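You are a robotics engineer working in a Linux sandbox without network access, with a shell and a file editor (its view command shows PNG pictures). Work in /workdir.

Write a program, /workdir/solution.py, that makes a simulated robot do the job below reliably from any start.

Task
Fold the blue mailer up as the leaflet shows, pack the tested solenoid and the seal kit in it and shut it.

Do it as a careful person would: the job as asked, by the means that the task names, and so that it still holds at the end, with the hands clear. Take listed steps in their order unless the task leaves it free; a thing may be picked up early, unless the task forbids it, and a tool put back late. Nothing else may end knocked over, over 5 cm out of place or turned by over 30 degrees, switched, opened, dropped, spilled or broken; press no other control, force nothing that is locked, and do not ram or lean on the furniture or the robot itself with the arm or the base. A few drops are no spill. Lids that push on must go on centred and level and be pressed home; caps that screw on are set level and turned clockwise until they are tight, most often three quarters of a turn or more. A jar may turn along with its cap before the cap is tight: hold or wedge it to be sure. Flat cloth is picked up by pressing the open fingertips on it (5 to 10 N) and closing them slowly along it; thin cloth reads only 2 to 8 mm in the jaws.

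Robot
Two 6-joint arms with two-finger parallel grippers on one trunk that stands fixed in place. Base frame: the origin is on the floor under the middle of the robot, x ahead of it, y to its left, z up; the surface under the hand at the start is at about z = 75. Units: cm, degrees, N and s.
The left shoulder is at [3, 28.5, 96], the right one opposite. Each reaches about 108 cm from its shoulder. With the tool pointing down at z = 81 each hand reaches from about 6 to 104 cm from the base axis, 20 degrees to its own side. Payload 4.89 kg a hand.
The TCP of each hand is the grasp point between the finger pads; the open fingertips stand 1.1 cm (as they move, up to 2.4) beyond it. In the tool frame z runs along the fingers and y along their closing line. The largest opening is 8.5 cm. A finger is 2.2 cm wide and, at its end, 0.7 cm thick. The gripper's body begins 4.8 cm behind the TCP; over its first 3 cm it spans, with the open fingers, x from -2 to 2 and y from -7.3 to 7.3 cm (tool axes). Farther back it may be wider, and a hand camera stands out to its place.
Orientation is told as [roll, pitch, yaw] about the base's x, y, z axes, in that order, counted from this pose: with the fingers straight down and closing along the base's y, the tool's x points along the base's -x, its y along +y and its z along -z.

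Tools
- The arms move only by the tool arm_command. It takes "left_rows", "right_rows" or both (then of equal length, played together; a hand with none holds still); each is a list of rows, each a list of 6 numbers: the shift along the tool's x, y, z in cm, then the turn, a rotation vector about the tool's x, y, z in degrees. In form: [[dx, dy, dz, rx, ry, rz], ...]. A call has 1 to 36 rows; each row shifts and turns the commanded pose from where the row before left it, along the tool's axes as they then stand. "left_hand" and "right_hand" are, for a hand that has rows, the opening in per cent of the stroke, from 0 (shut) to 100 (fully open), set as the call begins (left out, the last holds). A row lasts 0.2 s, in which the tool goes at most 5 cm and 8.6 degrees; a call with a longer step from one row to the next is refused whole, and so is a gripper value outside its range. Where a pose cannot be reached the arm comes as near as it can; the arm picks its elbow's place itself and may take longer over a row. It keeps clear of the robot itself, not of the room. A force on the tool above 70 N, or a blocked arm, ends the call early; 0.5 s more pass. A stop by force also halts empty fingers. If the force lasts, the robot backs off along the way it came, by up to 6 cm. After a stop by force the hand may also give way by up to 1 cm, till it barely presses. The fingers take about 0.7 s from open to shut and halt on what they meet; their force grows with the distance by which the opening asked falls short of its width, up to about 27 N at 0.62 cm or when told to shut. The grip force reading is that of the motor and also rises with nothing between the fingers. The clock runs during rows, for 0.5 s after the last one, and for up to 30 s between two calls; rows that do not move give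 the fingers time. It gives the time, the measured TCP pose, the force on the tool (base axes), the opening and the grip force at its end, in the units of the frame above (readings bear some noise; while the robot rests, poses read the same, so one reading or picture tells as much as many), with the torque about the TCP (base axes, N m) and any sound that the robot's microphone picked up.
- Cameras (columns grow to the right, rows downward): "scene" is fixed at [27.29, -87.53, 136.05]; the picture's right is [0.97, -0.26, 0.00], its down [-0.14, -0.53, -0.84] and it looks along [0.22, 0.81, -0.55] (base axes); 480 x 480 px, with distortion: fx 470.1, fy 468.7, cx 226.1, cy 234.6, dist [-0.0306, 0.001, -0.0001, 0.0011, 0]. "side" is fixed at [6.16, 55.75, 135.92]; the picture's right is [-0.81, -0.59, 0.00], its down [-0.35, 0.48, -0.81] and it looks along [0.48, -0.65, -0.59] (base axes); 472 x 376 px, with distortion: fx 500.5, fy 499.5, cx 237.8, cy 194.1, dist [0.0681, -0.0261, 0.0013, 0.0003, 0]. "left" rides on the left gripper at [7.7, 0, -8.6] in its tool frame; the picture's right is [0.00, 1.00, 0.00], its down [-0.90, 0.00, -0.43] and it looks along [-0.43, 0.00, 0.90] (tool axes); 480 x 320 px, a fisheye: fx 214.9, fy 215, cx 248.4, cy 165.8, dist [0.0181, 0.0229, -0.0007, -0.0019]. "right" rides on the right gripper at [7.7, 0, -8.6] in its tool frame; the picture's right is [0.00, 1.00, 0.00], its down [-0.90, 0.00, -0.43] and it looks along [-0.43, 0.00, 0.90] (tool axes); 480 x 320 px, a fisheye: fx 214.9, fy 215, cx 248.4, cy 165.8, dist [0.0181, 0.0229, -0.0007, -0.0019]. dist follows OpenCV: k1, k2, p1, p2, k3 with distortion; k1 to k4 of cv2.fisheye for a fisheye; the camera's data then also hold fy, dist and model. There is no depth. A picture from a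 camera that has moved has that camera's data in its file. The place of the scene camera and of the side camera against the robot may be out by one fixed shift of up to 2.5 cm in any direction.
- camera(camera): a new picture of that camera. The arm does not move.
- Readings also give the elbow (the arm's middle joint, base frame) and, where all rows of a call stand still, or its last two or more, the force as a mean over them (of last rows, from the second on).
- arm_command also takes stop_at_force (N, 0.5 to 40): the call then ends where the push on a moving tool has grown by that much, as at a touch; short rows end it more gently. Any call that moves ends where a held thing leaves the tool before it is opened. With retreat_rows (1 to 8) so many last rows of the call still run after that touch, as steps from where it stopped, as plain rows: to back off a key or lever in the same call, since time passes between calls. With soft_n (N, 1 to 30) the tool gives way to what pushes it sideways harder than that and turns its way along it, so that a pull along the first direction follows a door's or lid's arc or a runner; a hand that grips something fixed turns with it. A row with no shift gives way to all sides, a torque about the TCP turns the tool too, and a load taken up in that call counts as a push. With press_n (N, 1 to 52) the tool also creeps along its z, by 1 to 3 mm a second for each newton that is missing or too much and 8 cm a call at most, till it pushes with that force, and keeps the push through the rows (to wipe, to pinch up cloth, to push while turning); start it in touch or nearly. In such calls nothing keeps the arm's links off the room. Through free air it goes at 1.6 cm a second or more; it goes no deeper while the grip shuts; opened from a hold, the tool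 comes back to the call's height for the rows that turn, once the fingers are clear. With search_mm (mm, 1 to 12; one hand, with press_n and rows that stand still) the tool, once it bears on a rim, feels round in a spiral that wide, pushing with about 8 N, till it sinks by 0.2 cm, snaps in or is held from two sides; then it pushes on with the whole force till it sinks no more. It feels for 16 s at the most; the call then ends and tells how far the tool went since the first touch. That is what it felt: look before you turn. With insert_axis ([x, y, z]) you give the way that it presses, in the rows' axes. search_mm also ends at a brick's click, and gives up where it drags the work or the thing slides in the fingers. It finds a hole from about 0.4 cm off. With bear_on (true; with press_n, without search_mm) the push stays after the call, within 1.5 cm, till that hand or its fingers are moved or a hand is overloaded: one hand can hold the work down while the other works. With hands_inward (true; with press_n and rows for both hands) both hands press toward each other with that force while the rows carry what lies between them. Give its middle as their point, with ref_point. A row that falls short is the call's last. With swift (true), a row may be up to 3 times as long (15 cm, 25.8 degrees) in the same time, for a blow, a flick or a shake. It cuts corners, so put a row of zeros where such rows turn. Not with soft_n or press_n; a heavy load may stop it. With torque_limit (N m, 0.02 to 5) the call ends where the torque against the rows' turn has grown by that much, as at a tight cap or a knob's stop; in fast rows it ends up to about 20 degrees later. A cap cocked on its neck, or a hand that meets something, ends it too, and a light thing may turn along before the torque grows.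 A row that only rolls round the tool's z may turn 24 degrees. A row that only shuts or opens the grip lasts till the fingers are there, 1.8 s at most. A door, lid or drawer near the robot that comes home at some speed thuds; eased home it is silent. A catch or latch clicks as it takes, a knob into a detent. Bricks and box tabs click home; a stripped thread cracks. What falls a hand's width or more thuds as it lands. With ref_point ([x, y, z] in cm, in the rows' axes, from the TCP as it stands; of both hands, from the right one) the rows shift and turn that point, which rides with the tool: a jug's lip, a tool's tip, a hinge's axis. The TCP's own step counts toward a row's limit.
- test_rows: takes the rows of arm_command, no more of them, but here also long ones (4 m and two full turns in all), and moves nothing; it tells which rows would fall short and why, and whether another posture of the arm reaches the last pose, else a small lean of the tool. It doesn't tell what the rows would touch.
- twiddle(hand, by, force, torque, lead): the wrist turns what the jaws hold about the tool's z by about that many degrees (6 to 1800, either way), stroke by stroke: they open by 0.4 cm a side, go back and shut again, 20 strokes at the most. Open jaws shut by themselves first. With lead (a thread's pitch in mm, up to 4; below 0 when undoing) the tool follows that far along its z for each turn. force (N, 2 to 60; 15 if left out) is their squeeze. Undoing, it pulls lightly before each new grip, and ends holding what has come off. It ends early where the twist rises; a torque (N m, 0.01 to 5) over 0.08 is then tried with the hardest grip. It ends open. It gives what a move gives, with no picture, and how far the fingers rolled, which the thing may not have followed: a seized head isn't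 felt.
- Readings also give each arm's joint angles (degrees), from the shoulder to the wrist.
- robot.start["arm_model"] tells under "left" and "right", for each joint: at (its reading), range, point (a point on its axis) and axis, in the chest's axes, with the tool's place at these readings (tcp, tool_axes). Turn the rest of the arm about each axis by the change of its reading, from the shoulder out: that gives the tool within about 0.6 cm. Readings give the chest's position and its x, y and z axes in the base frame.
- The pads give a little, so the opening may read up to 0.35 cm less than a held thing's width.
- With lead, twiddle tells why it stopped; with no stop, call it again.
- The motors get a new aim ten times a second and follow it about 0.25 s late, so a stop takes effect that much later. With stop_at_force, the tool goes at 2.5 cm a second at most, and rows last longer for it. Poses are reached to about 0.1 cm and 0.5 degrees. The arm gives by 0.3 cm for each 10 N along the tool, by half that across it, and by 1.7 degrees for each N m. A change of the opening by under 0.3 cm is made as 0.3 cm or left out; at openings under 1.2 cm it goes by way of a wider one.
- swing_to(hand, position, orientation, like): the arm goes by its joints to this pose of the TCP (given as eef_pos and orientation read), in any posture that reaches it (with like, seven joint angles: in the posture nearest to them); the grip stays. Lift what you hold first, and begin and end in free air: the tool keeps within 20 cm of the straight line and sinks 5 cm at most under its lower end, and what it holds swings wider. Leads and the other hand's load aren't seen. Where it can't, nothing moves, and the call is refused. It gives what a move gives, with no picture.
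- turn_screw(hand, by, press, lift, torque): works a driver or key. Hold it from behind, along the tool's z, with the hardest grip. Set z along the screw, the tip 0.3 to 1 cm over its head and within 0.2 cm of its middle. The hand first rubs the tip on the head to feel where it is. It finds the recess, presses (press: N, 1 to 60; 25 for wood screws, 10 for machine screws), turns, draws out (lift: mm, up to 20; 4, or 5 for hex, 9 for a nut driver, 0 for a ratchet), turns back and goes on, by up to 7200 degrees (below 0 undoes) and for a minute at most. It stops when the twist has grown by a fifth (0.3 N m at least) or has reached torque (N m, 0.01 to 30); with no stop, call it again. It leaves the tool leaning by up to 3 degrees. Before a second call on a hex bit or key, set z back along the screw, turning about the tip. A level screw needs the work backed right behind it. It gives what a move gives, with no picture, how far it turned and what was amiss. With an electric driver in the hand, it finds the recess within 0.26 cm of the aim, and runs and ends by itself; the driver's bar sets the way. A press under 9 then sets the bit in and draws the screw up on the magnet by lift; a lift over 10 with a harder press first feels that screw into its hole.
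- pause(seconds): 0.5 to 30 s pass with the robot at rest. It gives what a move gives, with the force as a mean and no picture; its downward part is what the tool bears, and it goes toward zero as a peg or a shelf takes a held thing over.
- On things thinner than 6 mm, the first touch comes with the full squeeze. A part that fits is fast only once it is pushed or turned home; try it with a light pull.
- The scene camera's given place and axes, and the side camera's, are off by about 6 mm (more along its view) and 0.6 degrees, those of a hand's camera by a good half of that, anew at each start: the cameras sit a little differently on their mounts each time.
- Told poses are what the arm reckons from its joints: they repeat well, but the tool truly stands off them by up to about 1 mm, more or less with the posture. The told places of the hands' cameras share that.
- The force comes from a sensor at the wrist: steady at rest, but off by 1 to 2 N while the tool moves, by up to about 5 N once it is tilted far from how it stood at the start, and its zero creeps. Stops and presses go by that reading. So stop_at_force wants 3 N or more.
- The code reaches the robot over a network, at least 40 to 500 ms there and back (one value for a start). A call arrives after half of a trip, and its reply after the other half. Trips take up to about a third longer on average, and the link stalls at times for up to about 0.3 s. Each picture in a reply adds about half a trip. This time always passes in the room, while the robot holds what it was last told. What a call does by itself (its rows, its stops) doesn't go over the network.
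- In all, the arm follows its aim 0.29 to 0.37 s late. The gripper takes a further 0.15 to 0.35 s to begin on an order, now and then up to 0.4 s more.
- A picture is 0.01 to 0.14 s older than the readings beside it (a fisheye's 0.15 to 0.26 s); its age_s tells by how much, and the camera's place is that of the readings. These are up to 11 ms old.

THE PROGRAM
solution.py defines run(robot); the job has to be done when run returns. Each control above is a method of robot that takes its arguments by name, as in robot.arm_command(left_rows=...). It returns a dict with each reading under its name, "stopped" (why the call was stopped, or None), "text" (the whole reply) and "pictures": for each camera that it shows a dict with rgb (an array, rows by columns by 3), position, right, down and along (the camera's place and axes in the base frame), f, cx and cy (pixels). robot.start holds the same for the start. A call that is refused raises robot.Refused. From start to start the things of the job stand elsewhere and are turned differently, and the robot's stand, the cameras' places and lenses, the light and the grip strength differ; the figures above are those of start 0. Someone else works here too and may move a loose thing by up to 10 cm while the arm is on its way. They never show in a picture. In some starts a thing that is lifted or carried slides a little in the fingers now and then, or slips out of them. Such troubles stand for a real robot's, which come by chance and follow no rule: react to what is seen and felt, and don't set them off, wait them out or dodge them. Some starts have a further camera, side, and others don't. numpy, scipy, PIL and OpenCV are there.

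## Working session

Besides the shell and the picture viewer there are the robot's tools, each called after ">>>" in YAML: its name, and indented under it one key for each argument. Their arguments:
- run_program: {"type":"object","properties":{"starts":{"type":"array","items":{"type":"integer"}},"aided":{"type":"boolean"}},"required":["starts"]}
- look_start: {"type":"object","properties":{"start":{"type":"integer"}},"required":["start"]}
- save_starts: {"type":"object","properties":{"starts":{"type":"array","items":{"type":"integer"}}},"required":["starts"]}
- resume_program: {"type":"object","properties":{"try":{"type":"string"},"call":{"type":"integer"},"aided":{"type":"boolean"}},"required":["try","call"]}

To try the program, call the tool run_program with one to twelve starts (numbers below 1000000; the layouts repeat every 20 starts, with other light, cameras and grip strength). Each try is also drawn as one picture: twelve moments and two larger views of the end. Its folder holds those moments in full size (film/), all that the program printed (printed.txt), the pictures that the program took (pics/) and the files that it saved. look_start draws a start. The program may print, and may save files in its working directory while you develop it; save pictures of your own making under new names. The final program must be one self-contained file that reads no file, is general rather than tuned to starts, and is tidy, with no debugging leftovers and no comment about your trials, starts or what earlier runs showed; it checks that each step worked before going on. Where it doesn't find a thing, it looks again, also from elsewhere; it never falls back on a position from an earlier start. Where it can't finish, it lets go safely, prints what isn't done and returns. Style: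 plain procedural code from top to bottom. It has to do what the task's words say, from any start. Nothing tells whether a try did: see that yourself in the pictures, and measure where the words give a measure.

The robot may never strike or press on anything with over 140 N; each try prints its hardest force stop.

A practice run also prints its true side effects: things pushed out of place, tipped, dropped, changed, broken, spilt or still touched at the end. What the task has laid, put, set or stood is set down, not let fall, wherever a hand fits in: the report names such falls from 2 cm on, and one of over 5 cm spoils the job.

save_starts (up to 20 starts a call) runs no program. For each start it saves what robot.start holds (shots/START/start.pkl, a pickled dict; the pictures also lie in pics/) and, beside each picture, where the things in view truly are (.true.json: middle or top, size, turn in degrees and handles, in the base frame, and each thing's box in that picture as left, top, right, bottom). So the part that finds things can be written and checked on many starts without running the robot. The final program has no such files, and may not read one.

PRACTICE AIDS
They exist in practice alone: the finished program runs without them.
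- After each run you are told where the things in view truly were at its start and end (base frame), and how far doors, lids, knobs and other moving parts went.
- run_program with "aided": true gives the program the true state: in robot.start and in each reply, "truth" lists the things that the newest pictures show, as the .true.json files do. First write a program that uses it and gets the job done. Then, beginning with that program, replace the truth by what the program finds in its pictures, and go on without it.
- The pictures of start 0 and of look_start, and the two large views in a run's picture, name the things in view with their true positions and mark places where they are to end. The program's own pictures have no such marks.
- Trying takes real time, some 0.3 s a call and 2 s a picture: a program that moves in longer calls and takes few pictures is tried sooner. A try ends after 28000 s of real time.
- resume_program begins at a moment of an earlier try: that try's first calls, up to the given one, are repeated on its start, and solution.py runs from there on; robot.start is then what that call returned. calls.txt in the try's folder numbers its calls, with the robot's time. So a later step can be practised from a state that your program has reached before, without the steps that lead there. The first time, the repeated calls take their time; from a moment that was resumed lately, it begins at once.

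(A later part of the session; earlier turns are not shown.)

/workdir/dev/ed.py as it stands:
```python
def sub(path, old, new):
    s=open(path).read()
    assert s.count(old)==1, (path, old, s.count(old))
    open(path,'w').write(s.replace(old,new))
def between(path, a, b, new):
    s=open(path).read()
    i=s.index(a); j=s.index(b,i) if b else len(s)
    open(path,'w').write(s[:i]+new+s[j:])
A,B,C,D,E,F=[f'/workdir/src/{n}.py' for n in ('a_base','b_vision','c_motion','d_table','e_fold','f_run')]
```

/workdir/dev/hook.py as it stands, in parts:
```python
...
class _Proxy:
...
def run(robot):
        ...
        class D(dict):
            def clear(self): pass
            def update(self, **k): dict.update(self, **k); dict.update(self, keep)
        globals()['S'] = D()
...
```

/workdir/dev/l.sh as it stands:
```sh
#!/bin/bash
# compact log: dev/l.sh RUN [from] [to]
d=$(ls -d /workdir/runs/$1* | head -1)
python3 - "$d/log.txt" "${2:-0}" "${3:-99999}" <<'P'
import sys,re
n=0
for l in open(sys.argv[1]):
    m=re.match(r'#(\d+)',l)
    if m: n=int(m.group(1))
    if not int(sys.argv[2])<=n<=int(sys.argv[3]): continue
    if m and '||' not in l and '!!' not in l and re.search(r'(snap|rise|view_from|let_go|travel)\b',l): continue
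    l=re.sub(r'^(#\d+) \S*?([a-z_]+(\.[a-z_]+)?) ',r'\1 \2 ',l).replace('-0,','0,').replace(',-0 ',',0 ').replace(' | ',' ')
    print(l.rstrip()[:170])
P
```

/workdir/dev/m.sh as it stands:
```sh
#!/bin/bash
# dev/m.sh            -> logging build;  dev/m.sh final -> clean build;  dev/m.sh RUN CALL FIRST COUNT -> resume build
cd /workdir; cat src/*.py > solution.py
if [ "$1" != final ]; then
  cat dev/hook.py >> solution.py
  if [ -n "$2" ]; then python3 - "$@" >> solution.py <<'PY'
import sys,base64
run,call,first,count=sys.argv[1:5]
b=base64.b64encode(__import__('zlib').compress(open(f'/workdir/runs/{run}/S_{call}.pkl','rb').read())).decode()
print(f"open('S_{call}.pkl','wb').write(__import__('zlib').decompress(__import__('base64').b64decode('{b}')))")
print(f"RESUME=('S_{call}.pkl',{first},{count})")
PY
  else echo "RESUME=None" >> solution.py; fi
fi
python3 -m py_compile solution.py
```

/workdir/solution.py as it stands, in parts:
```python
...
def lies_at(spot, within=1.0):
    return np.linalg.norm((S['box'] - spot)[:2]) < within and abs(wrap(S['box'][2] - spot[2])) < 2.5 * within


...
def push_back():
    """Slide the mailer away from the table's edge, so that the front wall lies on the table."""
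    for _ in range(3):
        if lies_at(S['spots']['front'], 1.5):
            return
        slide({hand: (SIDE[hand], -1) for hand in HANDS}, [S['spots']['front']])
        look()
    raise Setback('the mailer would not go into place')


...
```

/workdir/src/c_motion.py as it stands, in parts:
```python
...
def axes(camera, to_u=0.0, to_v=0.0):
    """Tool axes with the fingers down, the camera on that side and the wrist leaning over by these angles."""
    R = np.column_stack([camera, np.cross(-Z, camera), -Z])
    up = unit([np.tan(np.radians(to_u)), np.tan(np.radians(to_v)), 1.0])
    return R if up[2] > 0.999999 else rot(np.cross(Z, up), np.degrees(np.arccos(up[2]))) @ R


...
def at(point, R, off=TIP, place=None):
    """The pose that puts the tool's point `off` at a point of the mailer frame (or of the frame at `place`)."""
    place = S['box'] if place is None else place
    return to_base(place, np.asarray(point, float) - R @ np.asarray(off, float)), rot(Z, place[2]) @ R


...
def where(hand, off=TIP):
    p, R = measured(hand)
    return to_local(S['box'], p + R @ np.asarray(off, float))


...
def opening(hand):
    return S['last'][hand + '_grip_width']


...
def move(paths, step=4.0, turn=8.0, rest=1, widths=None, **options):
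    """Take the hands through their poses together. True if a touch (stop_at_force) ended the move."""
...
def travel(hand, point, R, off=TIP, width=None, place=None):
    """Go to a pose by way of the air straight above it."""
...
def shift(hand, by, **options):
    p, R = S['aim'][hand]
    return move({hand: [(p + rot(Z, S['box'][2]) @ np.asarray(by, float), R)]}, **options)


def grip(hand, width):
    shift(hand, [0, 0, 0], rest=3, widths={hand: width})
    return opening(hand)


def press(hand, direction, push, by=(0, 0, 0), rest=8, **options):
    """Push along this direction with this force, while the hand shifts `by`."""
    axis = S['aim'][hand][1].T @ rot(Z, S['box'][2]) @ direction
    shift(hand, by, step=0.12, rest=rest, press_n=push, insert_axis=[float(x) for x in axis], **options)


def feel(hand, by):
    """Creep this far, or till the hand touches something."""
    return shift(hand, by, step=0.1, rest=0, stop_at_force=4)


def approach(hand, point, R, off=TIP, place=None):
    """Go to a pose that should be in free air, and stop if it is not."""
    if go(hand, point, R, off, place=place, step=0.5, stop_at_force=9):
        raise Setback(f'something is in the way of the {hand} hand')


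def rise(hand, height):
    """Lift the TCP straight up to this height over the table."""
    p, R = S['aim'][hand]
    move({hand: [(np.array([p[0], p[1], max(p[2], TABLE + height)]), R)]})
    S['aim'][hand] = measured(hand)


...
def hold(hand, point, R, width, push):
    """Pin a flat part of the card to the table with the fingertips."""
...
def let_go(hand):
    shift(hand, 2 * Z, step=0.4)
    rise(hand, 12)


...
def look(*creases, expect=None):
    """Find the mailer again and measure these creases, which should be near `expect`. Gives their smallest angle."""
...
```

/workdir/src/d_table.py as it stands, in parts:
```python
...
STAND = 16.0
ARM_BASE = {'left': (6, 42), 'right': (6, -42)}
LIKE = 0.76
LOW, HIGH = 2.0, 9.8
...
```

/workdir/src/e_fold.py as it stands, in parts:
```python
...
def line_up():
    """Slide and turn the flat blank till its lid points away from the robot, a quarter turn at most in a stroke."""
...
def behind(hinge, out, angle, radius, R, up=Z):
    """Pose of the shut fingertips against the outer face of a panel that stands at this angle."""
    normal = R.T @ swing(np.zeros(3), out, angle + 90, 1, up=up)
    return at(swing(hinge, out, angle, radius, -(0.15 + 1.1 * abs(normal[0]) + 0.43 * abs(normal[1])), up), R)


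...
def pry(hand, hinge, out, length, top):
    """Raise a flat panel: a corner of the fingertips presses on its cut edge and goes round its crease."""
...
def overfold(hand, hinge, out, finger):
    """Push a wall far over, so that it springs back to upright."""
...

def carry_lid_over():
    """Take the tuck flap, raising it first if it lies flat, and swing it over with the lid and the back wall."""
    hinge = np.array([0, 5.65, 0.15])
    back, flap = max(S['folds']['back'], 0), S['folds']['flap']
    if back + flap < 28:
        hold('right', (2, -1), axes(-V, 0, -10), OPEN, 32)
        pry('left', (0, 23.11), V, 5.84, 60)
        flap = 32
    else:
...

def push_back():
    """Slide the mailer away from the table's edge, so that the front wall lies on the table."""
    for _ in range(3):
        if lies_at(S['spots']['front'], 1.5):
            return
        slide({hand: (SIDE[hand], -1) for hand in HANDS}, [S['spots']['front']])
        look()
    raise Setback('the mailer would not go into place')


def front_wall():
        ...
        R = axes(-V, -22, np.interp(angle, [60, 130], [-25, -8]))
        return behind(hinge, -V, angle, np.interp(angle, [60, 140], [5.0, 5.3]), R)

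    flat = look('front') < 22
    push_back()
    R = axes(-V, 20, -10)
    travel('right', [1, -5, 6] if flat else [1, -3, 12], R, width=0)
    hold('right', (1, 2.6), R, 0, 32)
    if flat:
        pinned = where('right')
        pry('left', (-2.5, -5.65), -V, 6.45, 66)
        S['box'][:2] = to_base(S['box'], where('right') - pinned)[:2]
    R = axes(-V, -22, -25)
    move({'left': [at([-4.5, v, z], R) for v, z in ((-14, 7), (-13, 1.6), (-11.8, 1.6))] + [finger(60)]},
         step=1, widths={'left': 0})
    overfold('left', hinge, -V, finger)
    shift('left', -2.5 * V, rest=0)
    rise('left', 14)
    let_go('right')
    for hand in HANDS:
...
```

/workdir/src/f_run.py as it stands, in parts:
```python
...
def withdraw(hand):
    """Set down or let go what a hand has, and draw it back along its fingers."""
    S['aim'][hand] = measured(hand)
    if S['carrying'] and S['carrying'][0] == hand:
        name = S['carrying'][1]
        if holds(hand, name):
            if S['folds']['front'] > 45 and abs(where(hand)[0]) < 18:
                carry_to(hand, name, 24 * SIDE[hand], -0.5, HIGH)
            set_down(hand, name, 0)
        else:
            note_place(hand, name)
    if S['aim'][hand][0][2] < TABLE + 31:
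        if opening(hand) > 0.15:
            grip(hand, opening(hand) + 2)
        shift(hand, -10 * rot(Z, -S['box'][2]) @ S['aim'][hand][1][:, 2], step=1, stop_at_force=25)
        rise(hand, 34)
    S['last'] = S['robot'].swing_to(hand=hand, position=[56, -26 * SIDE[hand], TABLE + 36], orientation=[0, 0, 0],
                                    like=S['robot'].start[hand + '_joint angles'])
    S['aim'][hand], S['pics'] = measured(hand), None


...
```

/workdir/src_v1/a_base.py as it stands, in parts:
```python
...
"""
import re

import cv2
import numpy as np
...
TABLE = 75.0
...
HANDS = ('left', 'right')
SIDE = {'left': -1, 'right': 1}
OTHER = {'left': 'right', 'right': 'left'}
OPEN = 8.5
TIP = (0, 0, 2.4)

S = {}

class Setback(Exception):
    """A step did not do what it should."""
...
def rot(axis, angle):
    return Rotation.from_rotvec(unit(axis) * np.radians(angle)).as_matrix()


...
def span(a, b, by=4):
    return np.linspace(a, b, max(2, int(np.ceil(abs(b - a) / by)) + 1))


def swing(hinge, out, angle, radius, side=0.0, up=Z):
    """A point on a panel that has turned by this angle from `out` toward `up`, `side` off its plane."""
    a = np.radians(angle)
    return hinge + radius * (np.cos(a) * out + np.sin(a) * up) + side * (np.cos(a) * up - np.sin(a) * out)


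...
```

```bash
cd /workdir; dev/l.sh 063_start115 48 90; for s in 108 109 110; do grep -B5 -A0 "STOP stopped" runs/063_start$s/log.txt | cut -c1-130; done
```

```text
  @@ mailer [  63.05   -4.81 -113.4 ] err [ 0.05  0.09 -0.4 ] mech [ 0.04  0.11 -0.42]  0.975
#52 line_up.slide l -16.1,-6.9,10.1 F0,0,1 r 16.1,7.1,10.0 F0,1,-0
#53 line_up.slide l -16.1,-7.1,0.7 F0,0,0
#54 slide.feel l -16.1,-7.1,0.1 F0,0,0 touch
#55 line_up.slide r 16.1,7.1,0.7 F0,0,0
#56 slide.feel r 16.1,7.1,0.0 F0,0,1 touch
#57 line_up.slide l -7.3,-17.9,0.1 F-2,-2,0 r 18.3,3.4,0.1 F2,1,0 || box[54.2,-7.0,75.2]-96
#58 line_up.slide l -6.1,-19.1,0.1 F-2,-1,0 r 17.1,4.7,0.1 F2,1,0 || box[54.2,-7.0,75.2]-90
#59 line_up.slide l -15.8,-6.8,10.0 F1,0,0 r 15.8,6.7,10.0 F0,0,-0
  @@ mailer [ 54.14  -6.82 -90.31] err [-0.06  0.18 -0.31] mech [0.05 0.   0.  ]  0.972
  @@ mailer [ 54.14  -6.82 -90.31] err [-0.06  0.18 -0.31] mech [-0.06  0.18 -0.31]  0.972
== fold the back wall up 64
  @@ mailer [ 54.14  -6.82 -90.3 ] err [-0.06  0.18 -0.3 ] mech [-0.06  0.18 -0.31] b0 f-0 0.973
  @@ mailer [ 54.14  -6.82 -90.31] err [-0.06  0.18 -0.31] mech [-0.06  0.18 -0.3 ]  0.973
  @@ mailer [ 54.14  -6.82 -90.31] err [-0.06  0.18 -0.31] mech [-0.06  0.18 -0.31]  0.973
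#66 hold.approach r 2.0,-0.6,-0.1 F0,0,0
#67 hold.bear r 1.9,-0.7,-0.8 F0,1,1 touch
#68 bear.press r 1.9,-0.7,-0.9 F3,-5,32
#69 pry.find_edge l -1.2,29.1,11.3 F0,0,0
  !!SETBACK the left hand could not get where it was sent
#70 back_off.withdraw l -1.3,29.0,13.2 F0,0,0
#71 withdraw.grip r 1.9,-0.7,-0.9 F3,-5,32
#72 back_off.withdraw r 2.0,-2.5,7.6 F-1,0,0
== fold the back wall up 72
  !!SETBACK the left hand could not get where it was sent
#74 back_off.withdraw l -1.5,28.9,15.3 F0,0,-0
#75 withdraw.grip r 2.0,-2.5,7.6 F-1,0,0
#76 back_off.withdraw r 2.0,-4.2,17.5 F-1,0,0
#78 back_off.withdraw
== fold the back wall up 78
  !!SETBACK the left hand could not get where it was sent
#80 back_off.withdraw l -1.6,28.5,17.2 F0,0,-0
#81 back_off.withdraw
== fold the back wall up 81
  !!SETBACK the left hand could not get where it was sent
#83 back_off.withdraw l -1.7,28.2,19.4 F0,1,0
#84 back_off.withdraw
== fold the back wall up 84
  !!SETBACK the left hand could not get where it was sent
#86 back_off.withdraw l -1.9,28.0,21.1 F0,1,0
#87 back_off.withdraw
== fold the back wall up 87
  !!SETBACK the left hand could not get where it was sent
#89 back_off.withdraw l -2.1,27.7,23.1 F0,0,0
#90 back_off.withdraw
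#134 front_wall.pry.find_edge.feel | l -2.5,-14.0,0.1 F-1,-0,0 touch
#135 front_wall.pry.find_edge | l -2.4,-14.0,0.1 F-0,-0,0
#136 front_wall.pry.find_edge.feel | l -2.5,-13.1,0.1 F0,-1,-0 touch
#137 front_wall.pry | l -2.4,-13.0,0.1 F-1,-9,1
#138 front_wall.pry | l -2.4,-12.9,0.1 F-3,-13,2
#139 front_wall.pry | l -2.5,-12.7,0.1 F0,-0,-0 | (r 0.9,2.8,0.6 F-2,-1,5) !!STOP stopped in row 3 (right hand): the force on the 
--
#266 sides.side_wall.raise_side | r 8.5,-1.7,7.9 F-1,0,3 w4.45
#267 sides.side_wall.raise_side | r 8.0,-1.6,6.6 F-0,0,3 w4.45 || RWT=80
#268 sides.side_wall | r 7.3,-1.6,2.9 F-1,0,3 w4.45 || RIW=38 RWT=97
#269 sides.side_wall | r 8.2,-1.6,1.7 F-1,-0,2 w3.51 || RIW=57
#270 sides.side_wall | r 8.5,-1.6,1.8 F-3,1,1 w2.81 || RIW=70 RWT=93
#271 sides.side_wall | r 8.9,-1.6,1.8 F-0,0,0 w2.03 !!STOP stopped in row 4 (right hand): the held thing left the tool; the comman
--
#314 sides.side_wall.raise_side | l -8.5,-1.6,7.8 F3,-1,0 w4.45
#315 sides.side_wall.raise_side | l -8.0,-1.6,6.4 F-1,-1,2 w4.45 || LWT=85
#316 sides.side_wall | l -7.2,-1.7,2.8 F0,0,2 w4.45 || LIW=36 LWT=99
#317 sides.side_wall | l -8.2,-1.6,1.6 F-3,-0,5 w3.33 || LIW=59
#318 sides.side_wall | l -8.6,-1.6,1.6 F1,-0,1 w2.65 || LFE=90 LIW=82 LWT=84
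#319 sides.side_wall | l -9.0,-1.6,1.7 F-0,-0,1 w1.95 !!STOP stopped in row 4 (left hand): the held thing left the tool; the comma
--
#419 shut.grip | r 3.8,3.5,20.0 F-0,1,1 w4.47 || TF=38
#420 shut | r 5.8,-0.5,25.0 F0,1,0 w4.47
#421 shut | r 1.9,7.0,28.0 F-1,0,0 w4.47
#422 shut.through | r 2.0,-1.4,10.2 F-1,-1,6 w4.63 || LID=47 TF=116
#423 shut.through | r 2.0,-2.5,8.0 F-0,3,2 w4.68 || LID=66 TF=112
#424 shut.through | r 2.0,-3.1,8.4 F-0,1,1 w4.52 !!STOP stopped in row 6 (right hand): the held thing left the tool; the commanded
#425 shut.through | r 2.0,-3.4,6.9 F-2,1,5 w4.47 || LID=91 TF=88
#426 shut.rise | r 2.0,-3.4,13.7 F-1,1,-0 w4.47 || BW=91
#427 shut.let_go | l -9.8,-0.1,6.2 F3,1,-2 w7.05 !!STOP stopped in row 5 (left hand): the held thing left the tool; the commanded 
#118 front_wall.pry.find_edge.feel | l -2.6,-14.1,-0.0 F1,0,1 touch
#119 front_wall.pry.find_edge | l -2.5,-13.9,0.1 F0,-0,0
#120 front_wall.pry.find_edge.feel | l -2.5,-13.3,0.0 F0,-1,0 touch
#121 front_wall.pry | l -2.5,-13.2,-0.0 F1,-7,1
#122 front_wall.pry | l -2.5,-13.0,-0.0 F-1,-13,2
#123 front_wall.pry | l -2.6,-12.9,-0.0 F0,0,0 | (r 1.1,2.9,0.6 F-1,-0,4) !!STOP stopped in row 3 (right hand): the force on the t
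--
#139 front_wall.pry.find_edge.approach | l -2.5,-14.0,0.7 F1,-0,1
#140 front_wall.pry.find_edge.feel | l -2.5,-14.1,-0.0 F0,0,1 touch
#141 front_wall.pry.find_edge | l -2.5,-13.9,0.0 F1,0,0
#142 front_wall.pry.find_edge.feel | l -2.4,-13.3,0.0 F0,-0,1 touch
#143 front_wall.pry | l -2.5,-13.2,-0.0 F1,-7,1
#144 front_wall.pry | l -2.5,-13.1,0.0 F0,0,0 | (r 1.0,2.8,0.5 F1,1,3) !!STOP stopped in row 4 (right hand): the force on the tool
--
#422 shut.grip | r 3.9,3.3,20.1 F-0,0,-1 w4.48 || TF=39
#423 shut | r 5.8,-0.6,25.1 F1,0,-0 w4.48
#424 shut | r 2.0,7.0,28.0 F0,0,0 w4.48
#425 shut.through | r 2.0,-1.6,10.2 F1,-2,7 w4.64 || LID=48 TF=117 kit[51.5,5.9,76.2]180
#426 shut.through | r 2.0,-2.6,8.0 F-0,3,3 w4.64 || LID=67 TF=111
#427 shut.through | r 2.0,-3.2,8.3 F1,-0,3 w4.51 !!STOP stopped in row 6 (right hand): the held thing left the tool; the commanded
#428 shut.through | r 2.0,-3.4,7.0 F1,0,5 w4.48 || LID=91 TF=88
#429 shut.rise | r 2.1,-3.5,13.7 F1,0,1 w4.48 || BW=91
#430 shut.let_go | l -9.7,-0.1,6.5 F1,0,1 w7.01 !!STOP stopped in row 5 (left hand): the held thing left the tool; the commanded p
#136 front_wall.pry.find_edge.feel | l -2.4,-14.0,0.0 F-0,-1,1 touch
#137 front_wall.pry.find_edge | l -2.6,-14.0,0.1 F-0,-0,0
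#138 front_wall.pry.find_edge.feel | l -2.6,-13.2,0.0 F0,-0,0 touch
#139 front_wall.pry | l -2.6,-13.1,0.0 F0,-7,1
#140 front_wall.pry | l -2.6,-13.1,0.0 F-1,-11,3
#141 front_wall.pry | l -2.6,-12.9,0.0 F-0,-0,0 | (r 0.9,2.9,0.7 F-0,0,4) !!STOP stopped in row 3 (right hand): the force on the t
--
#269 sides.side_wall.raise_side | r 8.5,-1.6,7.9 F-0,1,3 w4.44 || RIW=10
#270 sides.side_wall.raise_side | r 8.0,-1.7,6.6 F0,0,2 w4.4 || RWT=82
#271 sides.side_wall | r 7.3,-1.6,2.7 F-1,-0,2 w4.44 || RIW=40 RWT=96
#272 sides.side_wall | r 8.2,-1.6,1.6 F-2,-1,1 w3.44 || RIW=59
#273 sides.side_wall | r 8.5,-1.6,1.7 F-5,-0,2 w2.84 || RIW=72 RWT=91
#274 sides.side_wall | r 8.9,-1.6,1.8 F0,0,-0 w2.04 !!STOP stopped in row 4 (right hand): the held thing left the tool; the comman
--
#421 shut.grip | r 3.8,3.2,20.3 F0,-1,-0 w4.48 || TF=39
#422 shut | r 5.8,-0.5,25.1 F-0,-1,-0 w4.48
#423 shut | r 2.0,7.0,28.0 F-1,-1,-1 w4.48
#424 shut.through | r 1.9,-1.4,10.1 F0,-1,7 w4.64 || LID=48 TF=119
#425 shut.through | r 1.9,-2.5,7.8 F-1,2,3 w4.67 || LID=68 TF=113
#426 shut.through | r 1.9,-3.1,8.2 F-0,-0,2 w4.52 !!STOP stopped in row 8 (right hand): the held thing left the tool; the commande
#427 shut.through | r 2.0,-3.4,7.0 F-1,0,5 w4.52 || LID=91 TF=88
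#428 shut.rise | r 2.0,-3.5,13.7 F-1,-0,-1 w4.48 || BW=91
#429 shut.let_go | l -9.7,-0.1,6.5 F-1,-0,0 w7.0 !!STOP stopped in row 6 (left hand): the held thing left the tool; the commanded 
```

View /workdir/runs/063_start115/film.png

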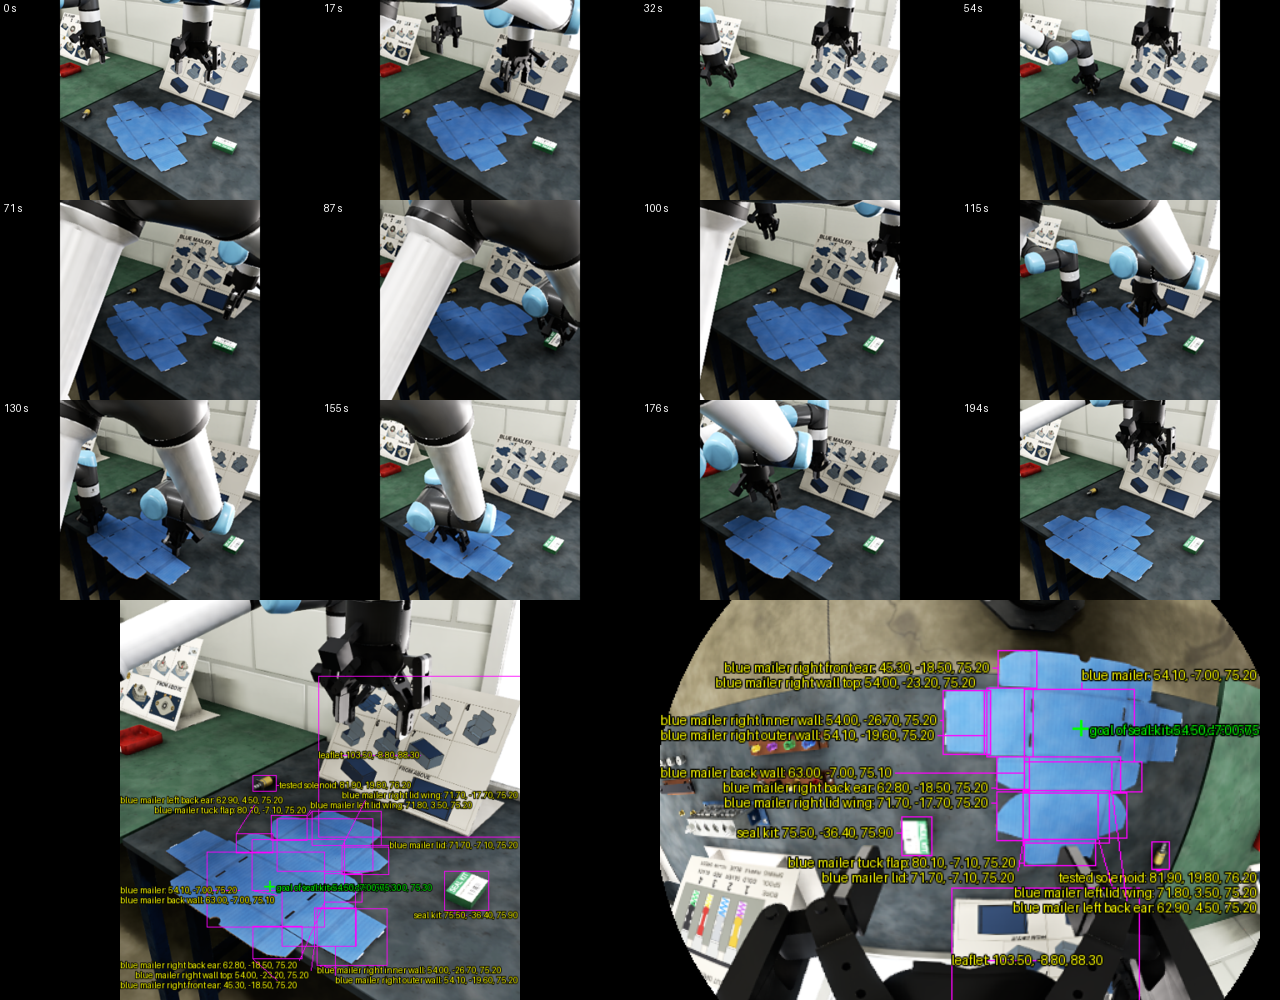

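```bash
cd /workdir; cat > dev/e1.py <<'E'
from ed import *
sub(A, "TIP = (0, 0, 2.4)\n", "TIP = (0, 0, 2.4)\nARM_BASE = {'left': np.array([6, 42]), 'right': np.array([6, -42])}\n")
sub(C, '''    """Lift the TCP straight up to this height over the table."""
    p, R = S['aim'][hand]
    move({hand: [(np.array([p[0], p[1], max(p[2], TABLE + height)]), R)]})
''', '''    """Lift the TCP to this height over the table: straight up, unless the arm is at full stretch."""
    p, R = S['aim'][hand]
    arm = p[:2] - ARM_BASE[hand]
    spot = ARM_BASE[hand] + arm * min(1, (92 - height / 4) / np.linalg.norm(arm))
    move({hand: [(np.array([*spot, max(p[2], TABLE + height)]), R)]})
''')
sub(C, "ARM_BASE = {'left': (6, 42), 'right': (6, -42)}\n", "")
between(E, "def carry_lid_over():", "def push_back():", '''def hold_side(hand):
    s = SIDE[hand]
    hold(hand, (18 * s, 0), axes(s * U, 15 * s, 0), OPEN, 25)


def carry_lid_over(hand):
    """Take the tuck flap, raising it first if it lies flat, and swing it over with the lid and the back wall."""
    s, other = SIDE[hand], OTHER[hand]
    hinge = np.array([0, 5.65, 0.15])
    back, flap = max(S['folds']['back'], 0), S['folds']['flap']
    if back + flap < 28:
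        hold(other, (-s, -1), axes(-V, 0, -10), OPEN, 32)
        pry(hand, (1.5 * s, 23.11), V, 5.84, 60)
        flap = 32
    else:
        hold_side(other)

    def on_flap(back, slope, radius):
        return at(swing(swing(hinge, V, back, 17.46), V, slope, radius), R)

    R = axes(s * U, 0, 10)
    middle = swing(swing(hinge, V, back, 17.46), V, back + flap, 3.2)
    travel(hand, middle + 4.5 * Z, R, width=6.5)
    approach(hand, middle - 0.2 * Z, R)
    move({hand: [on_flap(back, 80, 2.3)]}, step=0.3)
    if not 0.15 < grip(hand, 0) < 0.6:
        raise Setback('the tuck flap is not between the fingers')
    move({hand: [on_flap(a, 80, 2.3) for a in span(back, 0)]}, rest=0)
    feel(hand, -2.5 * Z)
    off = R.T @ (swing(hinge, V, 0, 17.46) - where(hand, np.zeros(3)))
    if abs(where(other)[0]) < 9:
        let_go(other)
        hold_side(other)

    def carried(angle):
        lean = 90 - np.interp(angle, [0, 70, 140], [80, 100, 125])
        return at(swing(hinge, V, angle, 17.35), axes(s * U, 0, lean), off)

    move({hand: [carried(a) for a in (*span(0, 143), *span(143, 76))]})
    if opening(hand) < 0.15:
        raise Setback('the tuck flap slipped out of the fingers')
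    grip(hand, 3)
    rise(hand, 28)


def back_wall():
    """Bring the back wall up by the lid, and crease it with a finger, both with the hand that is nearer."""
    hand = 'left' if S['spots']['back'][1] > 0 else 'right'
    s, hinge = SIDE[hand], np.array([0, 5.65, 0.15])

    def finger(angle):
        return behind(hinge, V, angle, 5.6, axes(s * U, 15 * s, np.interp(angle, [70, 150], [30, 0])))

    look('back', 'flap')
    if S['folds']['back'] < 58:
        line_up()
        carry_lid_over(hand)
    else:
        hold_side(OTHER[hand])
    R = axes(s * U, 15 * s, 30)
    move({hand: [at([20 * s, 12, 25], axes(s * U)), at([19 * s, 15, 7], R), at([0, 14, 6], R), finger(60)]}, widths={hand: 0})
    overfold(hand, hinge, V, finger)
    shift(hand, 5 * V + 2 * Z, rest=0)
    shift(hand, 20 * s * U, rest=0)
    let_go(OTHER[hand])
    S['folds'].update({f'{side} back ear': -38 for side in HANDS}, flap=5)
    if look('back', expect=92) < 78:
        raise Setback('the back wall does not stay up')


''')
sub(E, """    if flat:
        pinned = where('right')
""", """    if flat:
        press('right', -Z, 32, -0.4 * V, rest=3, bear_on=True)
        pinned = where('right')
""")
sub(F, """        shift(hand, -10 * rot(Z, -S['box'][2]) @ S['aim'][hand][1][:, 2], step=1, stop_at_force=25)
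        rise(hand, 34)
""", """        with suppress(Setback):
            shift(hand, -10 * rot(Z, -S['box'][2]) @ S['aim'][hand][1][:, 2], step=1, stop_at_force=25)
        rise(hand, 34)
""")
sub(A, "import re\n", "import re\nfrom contextlib import suppress\n")
E
cd dev; python3 e1.py; cd ..; grep -n "ARM_BASE" src/*.py; grep -h "== fold the" runs/063_start109/log.txt; sed -i 's/^_L = {/_L = {"both": True, /' dev/hook.py; dev/m.sh 063_start115 64 2 2; sed -i 's/^_L = {"both": True, /_L = {/' dev/hook.py
```

```text
src/a_base.py:23:ARM_BASE = {'left': np.array([6, 42]), 'right': np.array([6, -42])}
src/c_motion.py:142:    arm = p[:2] - ARM_BASE[hand]
src/c_motion.py:143:    spot = ARM_BASE[hand] + arm * min(1, (92 - height / 4) / np.linalg.norm(arm))
src/d_table.py:10:ARM_BASE = {'left': (6, 42), 'right': (6, -42)}
src/d_table.py:117:        wrist = np.linalg.norm(to_base([*S[name][:2], turn], [-4.3, 0, 0])[:2] - ARM_BASE[hand])
src/d_table.py:218:        cramped = np.any([np.linalg.norm(CELLS - base, axis=2) < 36 for base in ARM_BASE.values()], 0)
== fold the back wall up 46
== fold the front wall up 98
== fold the front wall up 129
== fold the front wall up 150
== fold the ears in 193
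== fold the lid's wings 386Traceback (most recent call last):
  File "/workdir/dev/e1.py", line 12, in <module>
    sub(C, "ARM_BASE = {'left': (6, 42), 'right': (6, -42)}\n", "")
    ~~~^^^^^^^^^^^^^^^^^^^^^^^^^^^^^^^^^^^^^^^^^^^^^^^^^^^^^^^^^^^^
  File "/workdir/dev/ed.py", line 3, in sub
    assert s.count(old)==1, (path, old, s.count(old))
           ^^^^^^^^^^^^^^^
AssertionError: ('/workdir/src/c_motion.py', "ARM_BASE = {'left': (6, 42), 'right': (6, -42)}\n", 0)
```

```bash
cd /workdir; python3 - <<'E'
s=open('dev/e1.py').read()
i=s.index('sub(A, "TIP'); j=s.index('sub(C, "ARM_BASE')
s=s[:i]+s[j:].replace('sub(C, "ARM_BASE','sub(D, "ARM_BASE',1)
open('dev/e1.py','w').write(s)
E
cd dev; python3 e1.py; cd ..; dev/m.sh 063_start115 64 2 2; sed -i 's/^_L = {/_L = {"both": True, /' solution.py
```

```text
(no output)
```

>>> resume_program:
  try: "063_start115"
  call: 64
  aided: true

```text
start 115: the program ran to its end; ended at 904 s after 304 calls; force stops 0; side effects: none; picture: runs/064_start115/film.png
truly, at the start (base frame, cm): blue mailer middle [63.0, -4.9, 75.1], turned -113.0 degrees; tested solenoid middle [54.5, 20.6, 76.2], turned 121.0 degrees; blue mailer inside top [63.4, -5.1, 75.3], turned -113.0 degrees; seal kit middle [73.2, -34.0, 75.9], turned 95.0 degrees; blue mailer left inner wall middle [70.8, 13.2, 75.1], turned to 0.0 degrees (shut 90.0, open 0.0); blue mailer left front ear middle [59.5, 9.1, 75.1], turned to -0.0 degrees (shut 90.0, open 0.0); blue mailer left wall top middle [69.4, 9.9, 75.1], turned to 0.0 degrees (shut 90.0, open 0.0); blue mailer left outer wall middle [68.0, 6.6, 75.1], turned to -0.0 degrees (shut 90.0, open 0.0); blue mailer right inner wall middle [55.3, -23.1, 75.1], turned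 to 0.0 degrees (shut 90.0, open 0.0); blue mailer right wall top middle [56.7, -19.8, 75.1], turned to 0.0 degrees (shut 90.0, open 0.0); blue mailer right back ear middle [66.6, -19.0, 75.1], turned to 0.0 degrees (shut 90.0, open 0.0); blue mailer right outer wall middle [58.1, -16.5, 75.1], turned to -0.0 degrees (shut 90.0, open 0.0); blue mailer left back ear middle [75.6, 2.2, 75.1], turned to 0.0 degrees (shut 90.0, open 0.0); blue mailer front wall middle [54.9, -1.5, 75.1], turned to 0.0 degrees (shut 90.0, open 0.0); blue mailer right lid wing middle [75.1, -21.6, 75.1], turned to 0.0 degrees (shut 90.0, open 0.0); blue mailer right front ear middle [50.5, -12.1, 75.1], turned to -0.0 degrees (shut 90.0, open 0.0)
truly, at the end (base frame, cm): blue mailer middle [64.3, -6.1, 75.2], turned -82.0 degrees; tested solenoid middle [81.9, 19.8, 76.2], turned 90.0 degrees; blue mailer inside top [64.7, -6.0, 75.3], turned -82.0 degrees; seal kit middle [75.5, -36.4, 75.9], turned 0.0 degrees; blue mailer tuck flap middle [70.2, -5.3, 95.5], turned to 5.4 degrees (shut 90.0, open 0.0); blue mailer right lid wing middle [71.7, -15.8, 87.2], turned to 0.1 degrees (shut 90.0, open 0.0); blue mailer left lid wing middle [68.9, 5.2, 87.2], turned to 0.1 degrees (shut 90.0, open 0.0); blue mailer lid middle [70.3, -5.3, 87.1], turned to 1.0 degrees (shut 90.0, open 0.0); blue mailer right front ear middle [57.1, -18.6, 75.2], turned to 0.0 degrees (shut 90.0, open 0.0); blue mailer right inner wall middle [66.9, -25.6, 75.2], turned to 0.0 degrees (shut 90.0, open 0.0); blue mailer right wall top middle [66.4, -22.1, 75.2], turned to 0.0 degrees (shut 90.0, open 0.0); blue mailer right outer wall middle [65.9, -18.6, 75.2], turned to 0.0 degrees (shut 90.0, open 0.0);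 blue mailer right back ear middle [73.0, -16.0, 78.2], turned to -37.3 degrees (shut 90.0, open 0.0); blue mailer left inner wall middle [61.7, 13.5, 75.2], turned to 0.6 degrees (shut 90.0, open 0.0); blue mailer left wall top middle [62.1, 10.0, 75.2], turned to -0.6 degrees (shut 90.0, open 0.0); blue mailer front wall middle [55.5, -7.3, 75.2], turned to -0.0 degrees (shut 90.0, open 0.0)
truly, parts that move: blue mailer left inner wall turns from 90 (shut) to 0 (open) degrees: 0 at the start, 0 to 0.7 on the way, 0.6 at the end; blue mailer left front ear turns from 90 (shut) to 0 (open) degrees: -0 at the start, -0 to 0.2 on the way, -0 at the end; blue mailer left wall top turns from 90 (shut) to 0 (open) degrees: 0 at the start, -0.6 to 0 on the way, -0.6 at the end; blue mailer left outer wall turns from 90 (shut) to 0 (open) degrees: -0 at the start, -0 to 0.1 on the way, 0.1 at the end; blue mailer right inner wall turns from 90 (shut) to 0 (open) degrees: 0 at the start, 0 to 0 on the way, 0 at the end; blue mailer right wall top turns from 90 (shut) to 0 (open) degrees: 0 at the start, 0 to 0.1 on the way, 0 at the end; blue mailer right back ear turns from 90 (shut) to 0 (open) degrees: 0 at the start, -76.4 to 0.4 on the way, -37.3 at the end; blue mailer right outer wall turns from 90 (shut) to 0 (open) degrees: -0 at the start, -0.1 to -0 on the way, 0 at the end
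Setback on the way to fold the front wall up: the mailer would not go into place
Setback on the way to fold the front wall up: the mailer would not go into place
Setback on the way to fold the front wall up: the mailer would not go into place
Setback on the way to fold the front wall up: the mailer would not go into place
Setback on the way to fold the front wall up: the mailer would not go into place
Setback on the way to fold the front wall up: the mailer would not go into place
Not done: fold the front wall up
```

```bash
cd /workdir; dev/l.sh 064_start115 60 150 | cut -c1-150; grep "@@ spots" runs/063_start115/log.txt
```

```text
#65 look.view_from l -19.0,4.7,30.6 F0,1,0 r 19.0,4.8,30.6 F0,0,0 || box[54.2,-7.0,75.2]-90 kit[75.5,-36.4,75.9]0 sol[81.9,19.8,76.2]90
  @@ mailer [ 54.17  -6.81 -90.32] err [-0.03  0.19 -0.32] mech [-0.06  0.18 -0.31] b0 f-0 0.974
  @@ mailer [ 54.17  -6.81 -90.31] err [-0.03  0.19 -0.31] mech [-0.06  0.18 -0.31]  0.973
  @@ mailer [ 54.17  -6.81 -90.31] err [-0.03  0.19 -0.31] mech [-0.06  0.18 -0.31]  0.973
#69 hold.approach l -1.1,-0.8,-0.1 F0,0,0 (r 19.0,4.9,30.6 F0,0,-0)
#70 hold.bear l -1.0,-0.8,-0.8 F0,1,2 (r 19.0,4.9,30.6 F0,0,0) touch
#71 bear.press l -1.0,-0.8,-0.8 F-5,-5,31 (r 19.0,4.8,30.6 F0,0,-0)
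#72 pry.find_edge (l -1.0,-0.8,-0.8 F-5,-5,32) r 1.3,30.7,10.0 F0,0,0
#73 find_edge.approach (l -1.0,-0.8,-0.8 F-5,-5,32) r 1.5,30.9,0.7 F0,0,0
#74 find_edge.feel (l -1.0,-0.8,-0.8 F-4,-5,32) r 1.5,30.9,0.0 F0,1,2 touch
#75 pry.find_edge (l -1.0,-0.8,-0.8 F-4,-4,32) r 1.5,30.9,0.1 F-1,0,0
#76 find_edge.feel (l -1.0,-0.8,-0.8 F-4,-4,32) r 1.5,30.2,0.1 F0,2,0 touch
#77 carry_lid_over.pry (l -1.0,-0.8,-0.8 F-4,-5,32) r 1.5,30.2,0.1 F-1,9,0
#78 carry_lid_over.pry (l -0.9,-0.9,-0.8 F-4,-6,32) r 1.6,30.2,0.2 F1,16,0
#79 pry.press (l -0.9,-0.9,-0.8 F-4,-6,32) r 1.7,30.1,1.2 F3,16,0 || LID=3
#80 pry.press (l -0.9,-0.9,-0.8 F-3,-7,32) r 1.6,29.9,2.3 F1,19,1 || TF=6
#81 pry.press (l -0.9,-0.9,-0.8 F-3,-7,32) r 1.7,29.7,3.4 F1,20,3 || LID=8 TF=11
#82 pry.press (l -0.9,-0.9,-0.8 F-3,-7,32) r 1.7,28.5,4.1 F3,12,6 || LID=-0 TF=43
#83 pry.press (l -0.9,-0.9,-0.8 F-3,-7,32) r 1.6,27.7,4.9 F3,12,11 || TF=54
#84 pry.press (l -0.9,-0.9,-0.8 F-3,-7,32) r 1.6,26.7,5.4 F4,10,13 || TF=65
#85 carry_lid_over.pry (l -0.9,-0.9,-0.8 F-3,-7,32) r 1.5,27.3,5.1 F0,0,0 || TF=31
#88 carry_lid_over.approach (l -0.9,-0.9,-0.8 F-2,-6,32) r 0.0,25.8,1.6 F0,0,0 w6.53
#89 back_wall.carry_lid_over (l -0.9,-0.9,-0.8 F-2,-6,32) r 0.0,23.6,2.5 F0,3,1 w6.6 || TF=46
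#90 carry_lid_over.grip (l -0.9,-0.8,-0.8 F-2,-5,32) r 0.0,23.4,2.4 F1,-2,1 w0.32 || LID=4 TF=76
#91 back_wall.carry_lid_over (l -0.9,-0.8,-0.8 F-2,-5,31) r 0.0,23.4,2.4 F1,-2,0 w0.32
#92 carry_lid_over.feel (l -0.9,-0.8,-0.8 F-2,-5,32) r 0.0,23.5,1.7 F0,1,1 w0.29 touch || LID=0 TF=79
#96 hold.approach l -17.6,0.2,-0.0 F0,1,0 (r -0.0,23.5,1.7 F-1,0,3)
#97 hold.bear l -17.6,0.1,-0.7 F0,1,1 (r -0.0,23.5,1.7 F0,1,1) touch
#98 bear.press l -17.6,0.2,-0.7 F0,-4,25 (r -0.0,23.5,1.8 F0,1,1)
#99 back_wall.carry_lid_over (l -17.6,0.2,-0.8 F0,-3,24) r -0.0,-8.2,13.2 F-1,2,1 w0.32 || BW=134 LID=6 TF=-15
#100 back_wall.carry_lid_over (l -17.6,0.2,-0.8 F0,0,24) r -0.0,9.7,18.7 F0,0,2 w0.29 || BW=73 TF=25
#101 carry_lid_over.grip (l -17.6,0.2,-0.8 F0,-1,25) r -0.0,9.7,18.7 F-1,0,0 w3.0 || LID=2 TF=8
#102 carry_lid_over.rise (l -17.6,0.2,-0.8 F0,-1,25) r -0.1,9.6,25.6 F0,0,0 w3.0 || BW=65
#103 back_wall (l -17.6,0.2,-0.8 F0,-1,25) r -0.0,9.1,4.6 F1,0,-1 || BW=81
#104 back_wall.overfold (l -17.6,0.2,-0.8 F0,-1,25) r 0.0,1.8,4.3 F1,4,3 || BW=138 LBE=-4 RBE=-4
#105 back_wall.overfold (l -17.6,0.2,-0.8 F0,-1,25) r -0.0,1.4,4.0 F1,6,10 || BW=143 LBE=-12 RBE=-12
#106 back_wall.overfold (l -17.6,0.2,-0.8 F0,-1,25) r -0.0,1.3,3.5 F0,2,19 || BW=147 LBE=-21 RBE=-21
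#107 back_wall.overfold (l -17.6,0.2,-0.8 F0,-1,24) r -0.1,1.4,3.1 F1,1,28 || BW=150 LBE=-31 RBE=-31
#108 back_wall.overfold (l -17.6,0.2,-0.8 F0,-1,24) r -0.1,1.3,2.6 F1,-1,36 || BW=155 LBE=-47 RBE=-47
#109 back_wall.overfold (l -17.6,0.2,-0.8 F0,-1,24) r -0.1,1.2,1.9 F1,-6,39 || BW=163 LBE=-76 RBE=-76
#110 back_wall.overfold (l -17.6,0.2,-0.8 F0,-1,25) r -0.0,7.6,5.4 F2,-1,-1 || BW=94 LBE=-37 RBE=-37
#111 back_wall (l -17.6,0.2,-0.8 F0,-2,25) r -0.0,12.6,7.4 F2,-1,-1
#112 back_wall (l -17.6,0.2,-0.8 F-1,-1,25) r 20.0,12.6,7.4 F1,0,-1
  @@ mailer [ 54.03  -6.93 -90.72] err [-0.07  0.17  0.28] mech [0.04 0.28 0.69] b96 0.954
== fold the front wall up 119
  @@ mailer [ 54.02  -6.95 -90.84] err [-0.08  0.15  0.16] mech [0.04 0.28 0.69] f-1 0.744
  @@ mailer [ 53.99  -6.98 -90.8 ] err [-0.11  0.12  0.2 ] mech [0.04 0.28 0.69] f-3 0.735
#126 push_back.slide l -16.1,-7.1,10.1 F-1,1,0 r 16.0,-7.2,10.0 F0,0,0
#127 push_back.slide l -16.0,-7.1,0.7 F-1,1,0 (r 16.0,-7.2,10.0 F0,0,1)
#128 slide.feel l -16.0,-7.1,0.1 F0,0,1 (r 16.0,-7.2,10.0 F0,0,0) touch
#129 push_back.slide (l -16.0,-7.1,0.1 F0,0,0) r 16.0,-7.0,0.7 F0,0,0
#130 slide.feel (l -16.0,-7.1,0.1 F0,0,1) r 16.1,-7.0,0.0 F0,0,1 touch
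#131 push_back.slide l -15.3,0.7,0.1 F-3,-1,0 r 15.5,0.8,0.1 F3,-1,0 || box[61.3,-7.0,75.1]-90
#132 push_back.slide l -15.8,-6.8,10.0 F-1,0,0 r 15.8,-6.9,10.0 F0,0,-0
#133 lift_hands.rise l -15.8,-6.8,27.6 F0,1,0 (r 15.8,-6.9,10.0 F0,0,-0) || BW=91
  @@ mailer [ 61.24  -6.8  -90.24] err [-0.06  0.2  -0.24] mech [-0.05  0.    0.  ]  0.826
#138 push_back.slide l -16.0,-7.2,10.0 F-1,0,0 r 16.0,-7.0,10.0 F0,0,0
#139 push_back.slide l -16.0,-6.9,0.7 F-1,0,1 (r 16.0,-7.0,10.0 F0,0,0)
#140 slide.feel l -16.0,-6.9,0.0 F-1,1,2 (r 16.0,-7.0,10.0 F0,0,0) touch
#141 push_back.slide (l -16.0,-6.9,0.0 F0,0,1) r 16.1,-7.0,0.7 F0,0,1
#142 slide.feel (l -16.0,-6.9,0.0 F0,1,1) r 16.0,-7.0,0.0 F0,0,0 touch
#143 push_back.slide l -15.1,0.7,0.1 F-1,0,0 r 15.5,0.9,0.0 F0,0,0 || box[64.2,-6.1,75.2]-83
#144 push_back.slide l -15.8,-6.7,10.0 F0,1,0 r 15.8,-6.8,10.0 F0,0,0
#145 lift_hands.rise l -15.9,-6.8,27.6 F0,0,0 (r 15.8,-6.8,10.0 F0,0,0) || BW=88
  @@ mailer [ 64.23  -5.93 -82.76] err [0.03 0.17 0.24] mech [-2.95 -0.9  -7.  ]  0.922
#150 push_back.slide l -16.0,-7.0,10.0 F-1,0,0 r 16.2,-7.1,10.0 F0,0,0
  @@ spots {'back': array([ 54.25,  -7.  , -90.  ]), 'front': array([ 61.25,  -7.  , -90.  ]), 'work': array([ 53.25,  -7.  , -90.  ])}
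```

View /workdir/runs/064_start115/film.png

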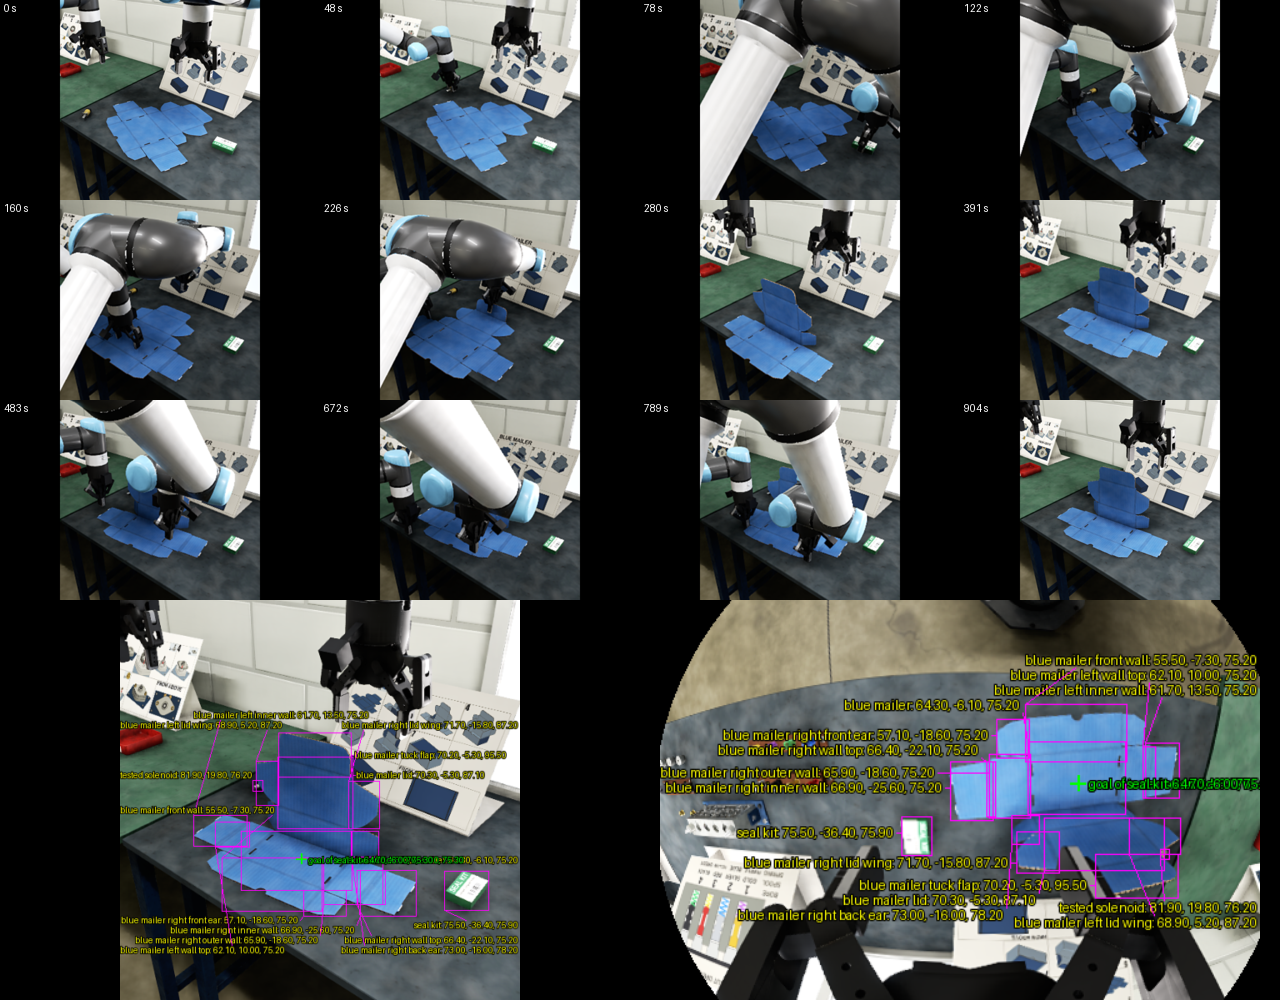

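```bash
cd /workdir; cat > dev/e1.py <<'E'
from ed import *
sub('/workdir/dev/hook.py', "dict.update(self, **k); dict.update(self, keep)", "dict.update(self, **k); dict.update(self, keep); keep.clear()")
sub(E, "        if lies_at(S['spots']['front'], 1.5):\n", "        if S['box'][0] > S['spots']['front'][0] - 1.5:\n")
E
cd dev; python3 e1.py; cd ..; dev/m.sh 063_start115 64 2 2; sed -i 's/^_L = {/_L = {"both": True, /' solution.py
```

```text
(no output)
```

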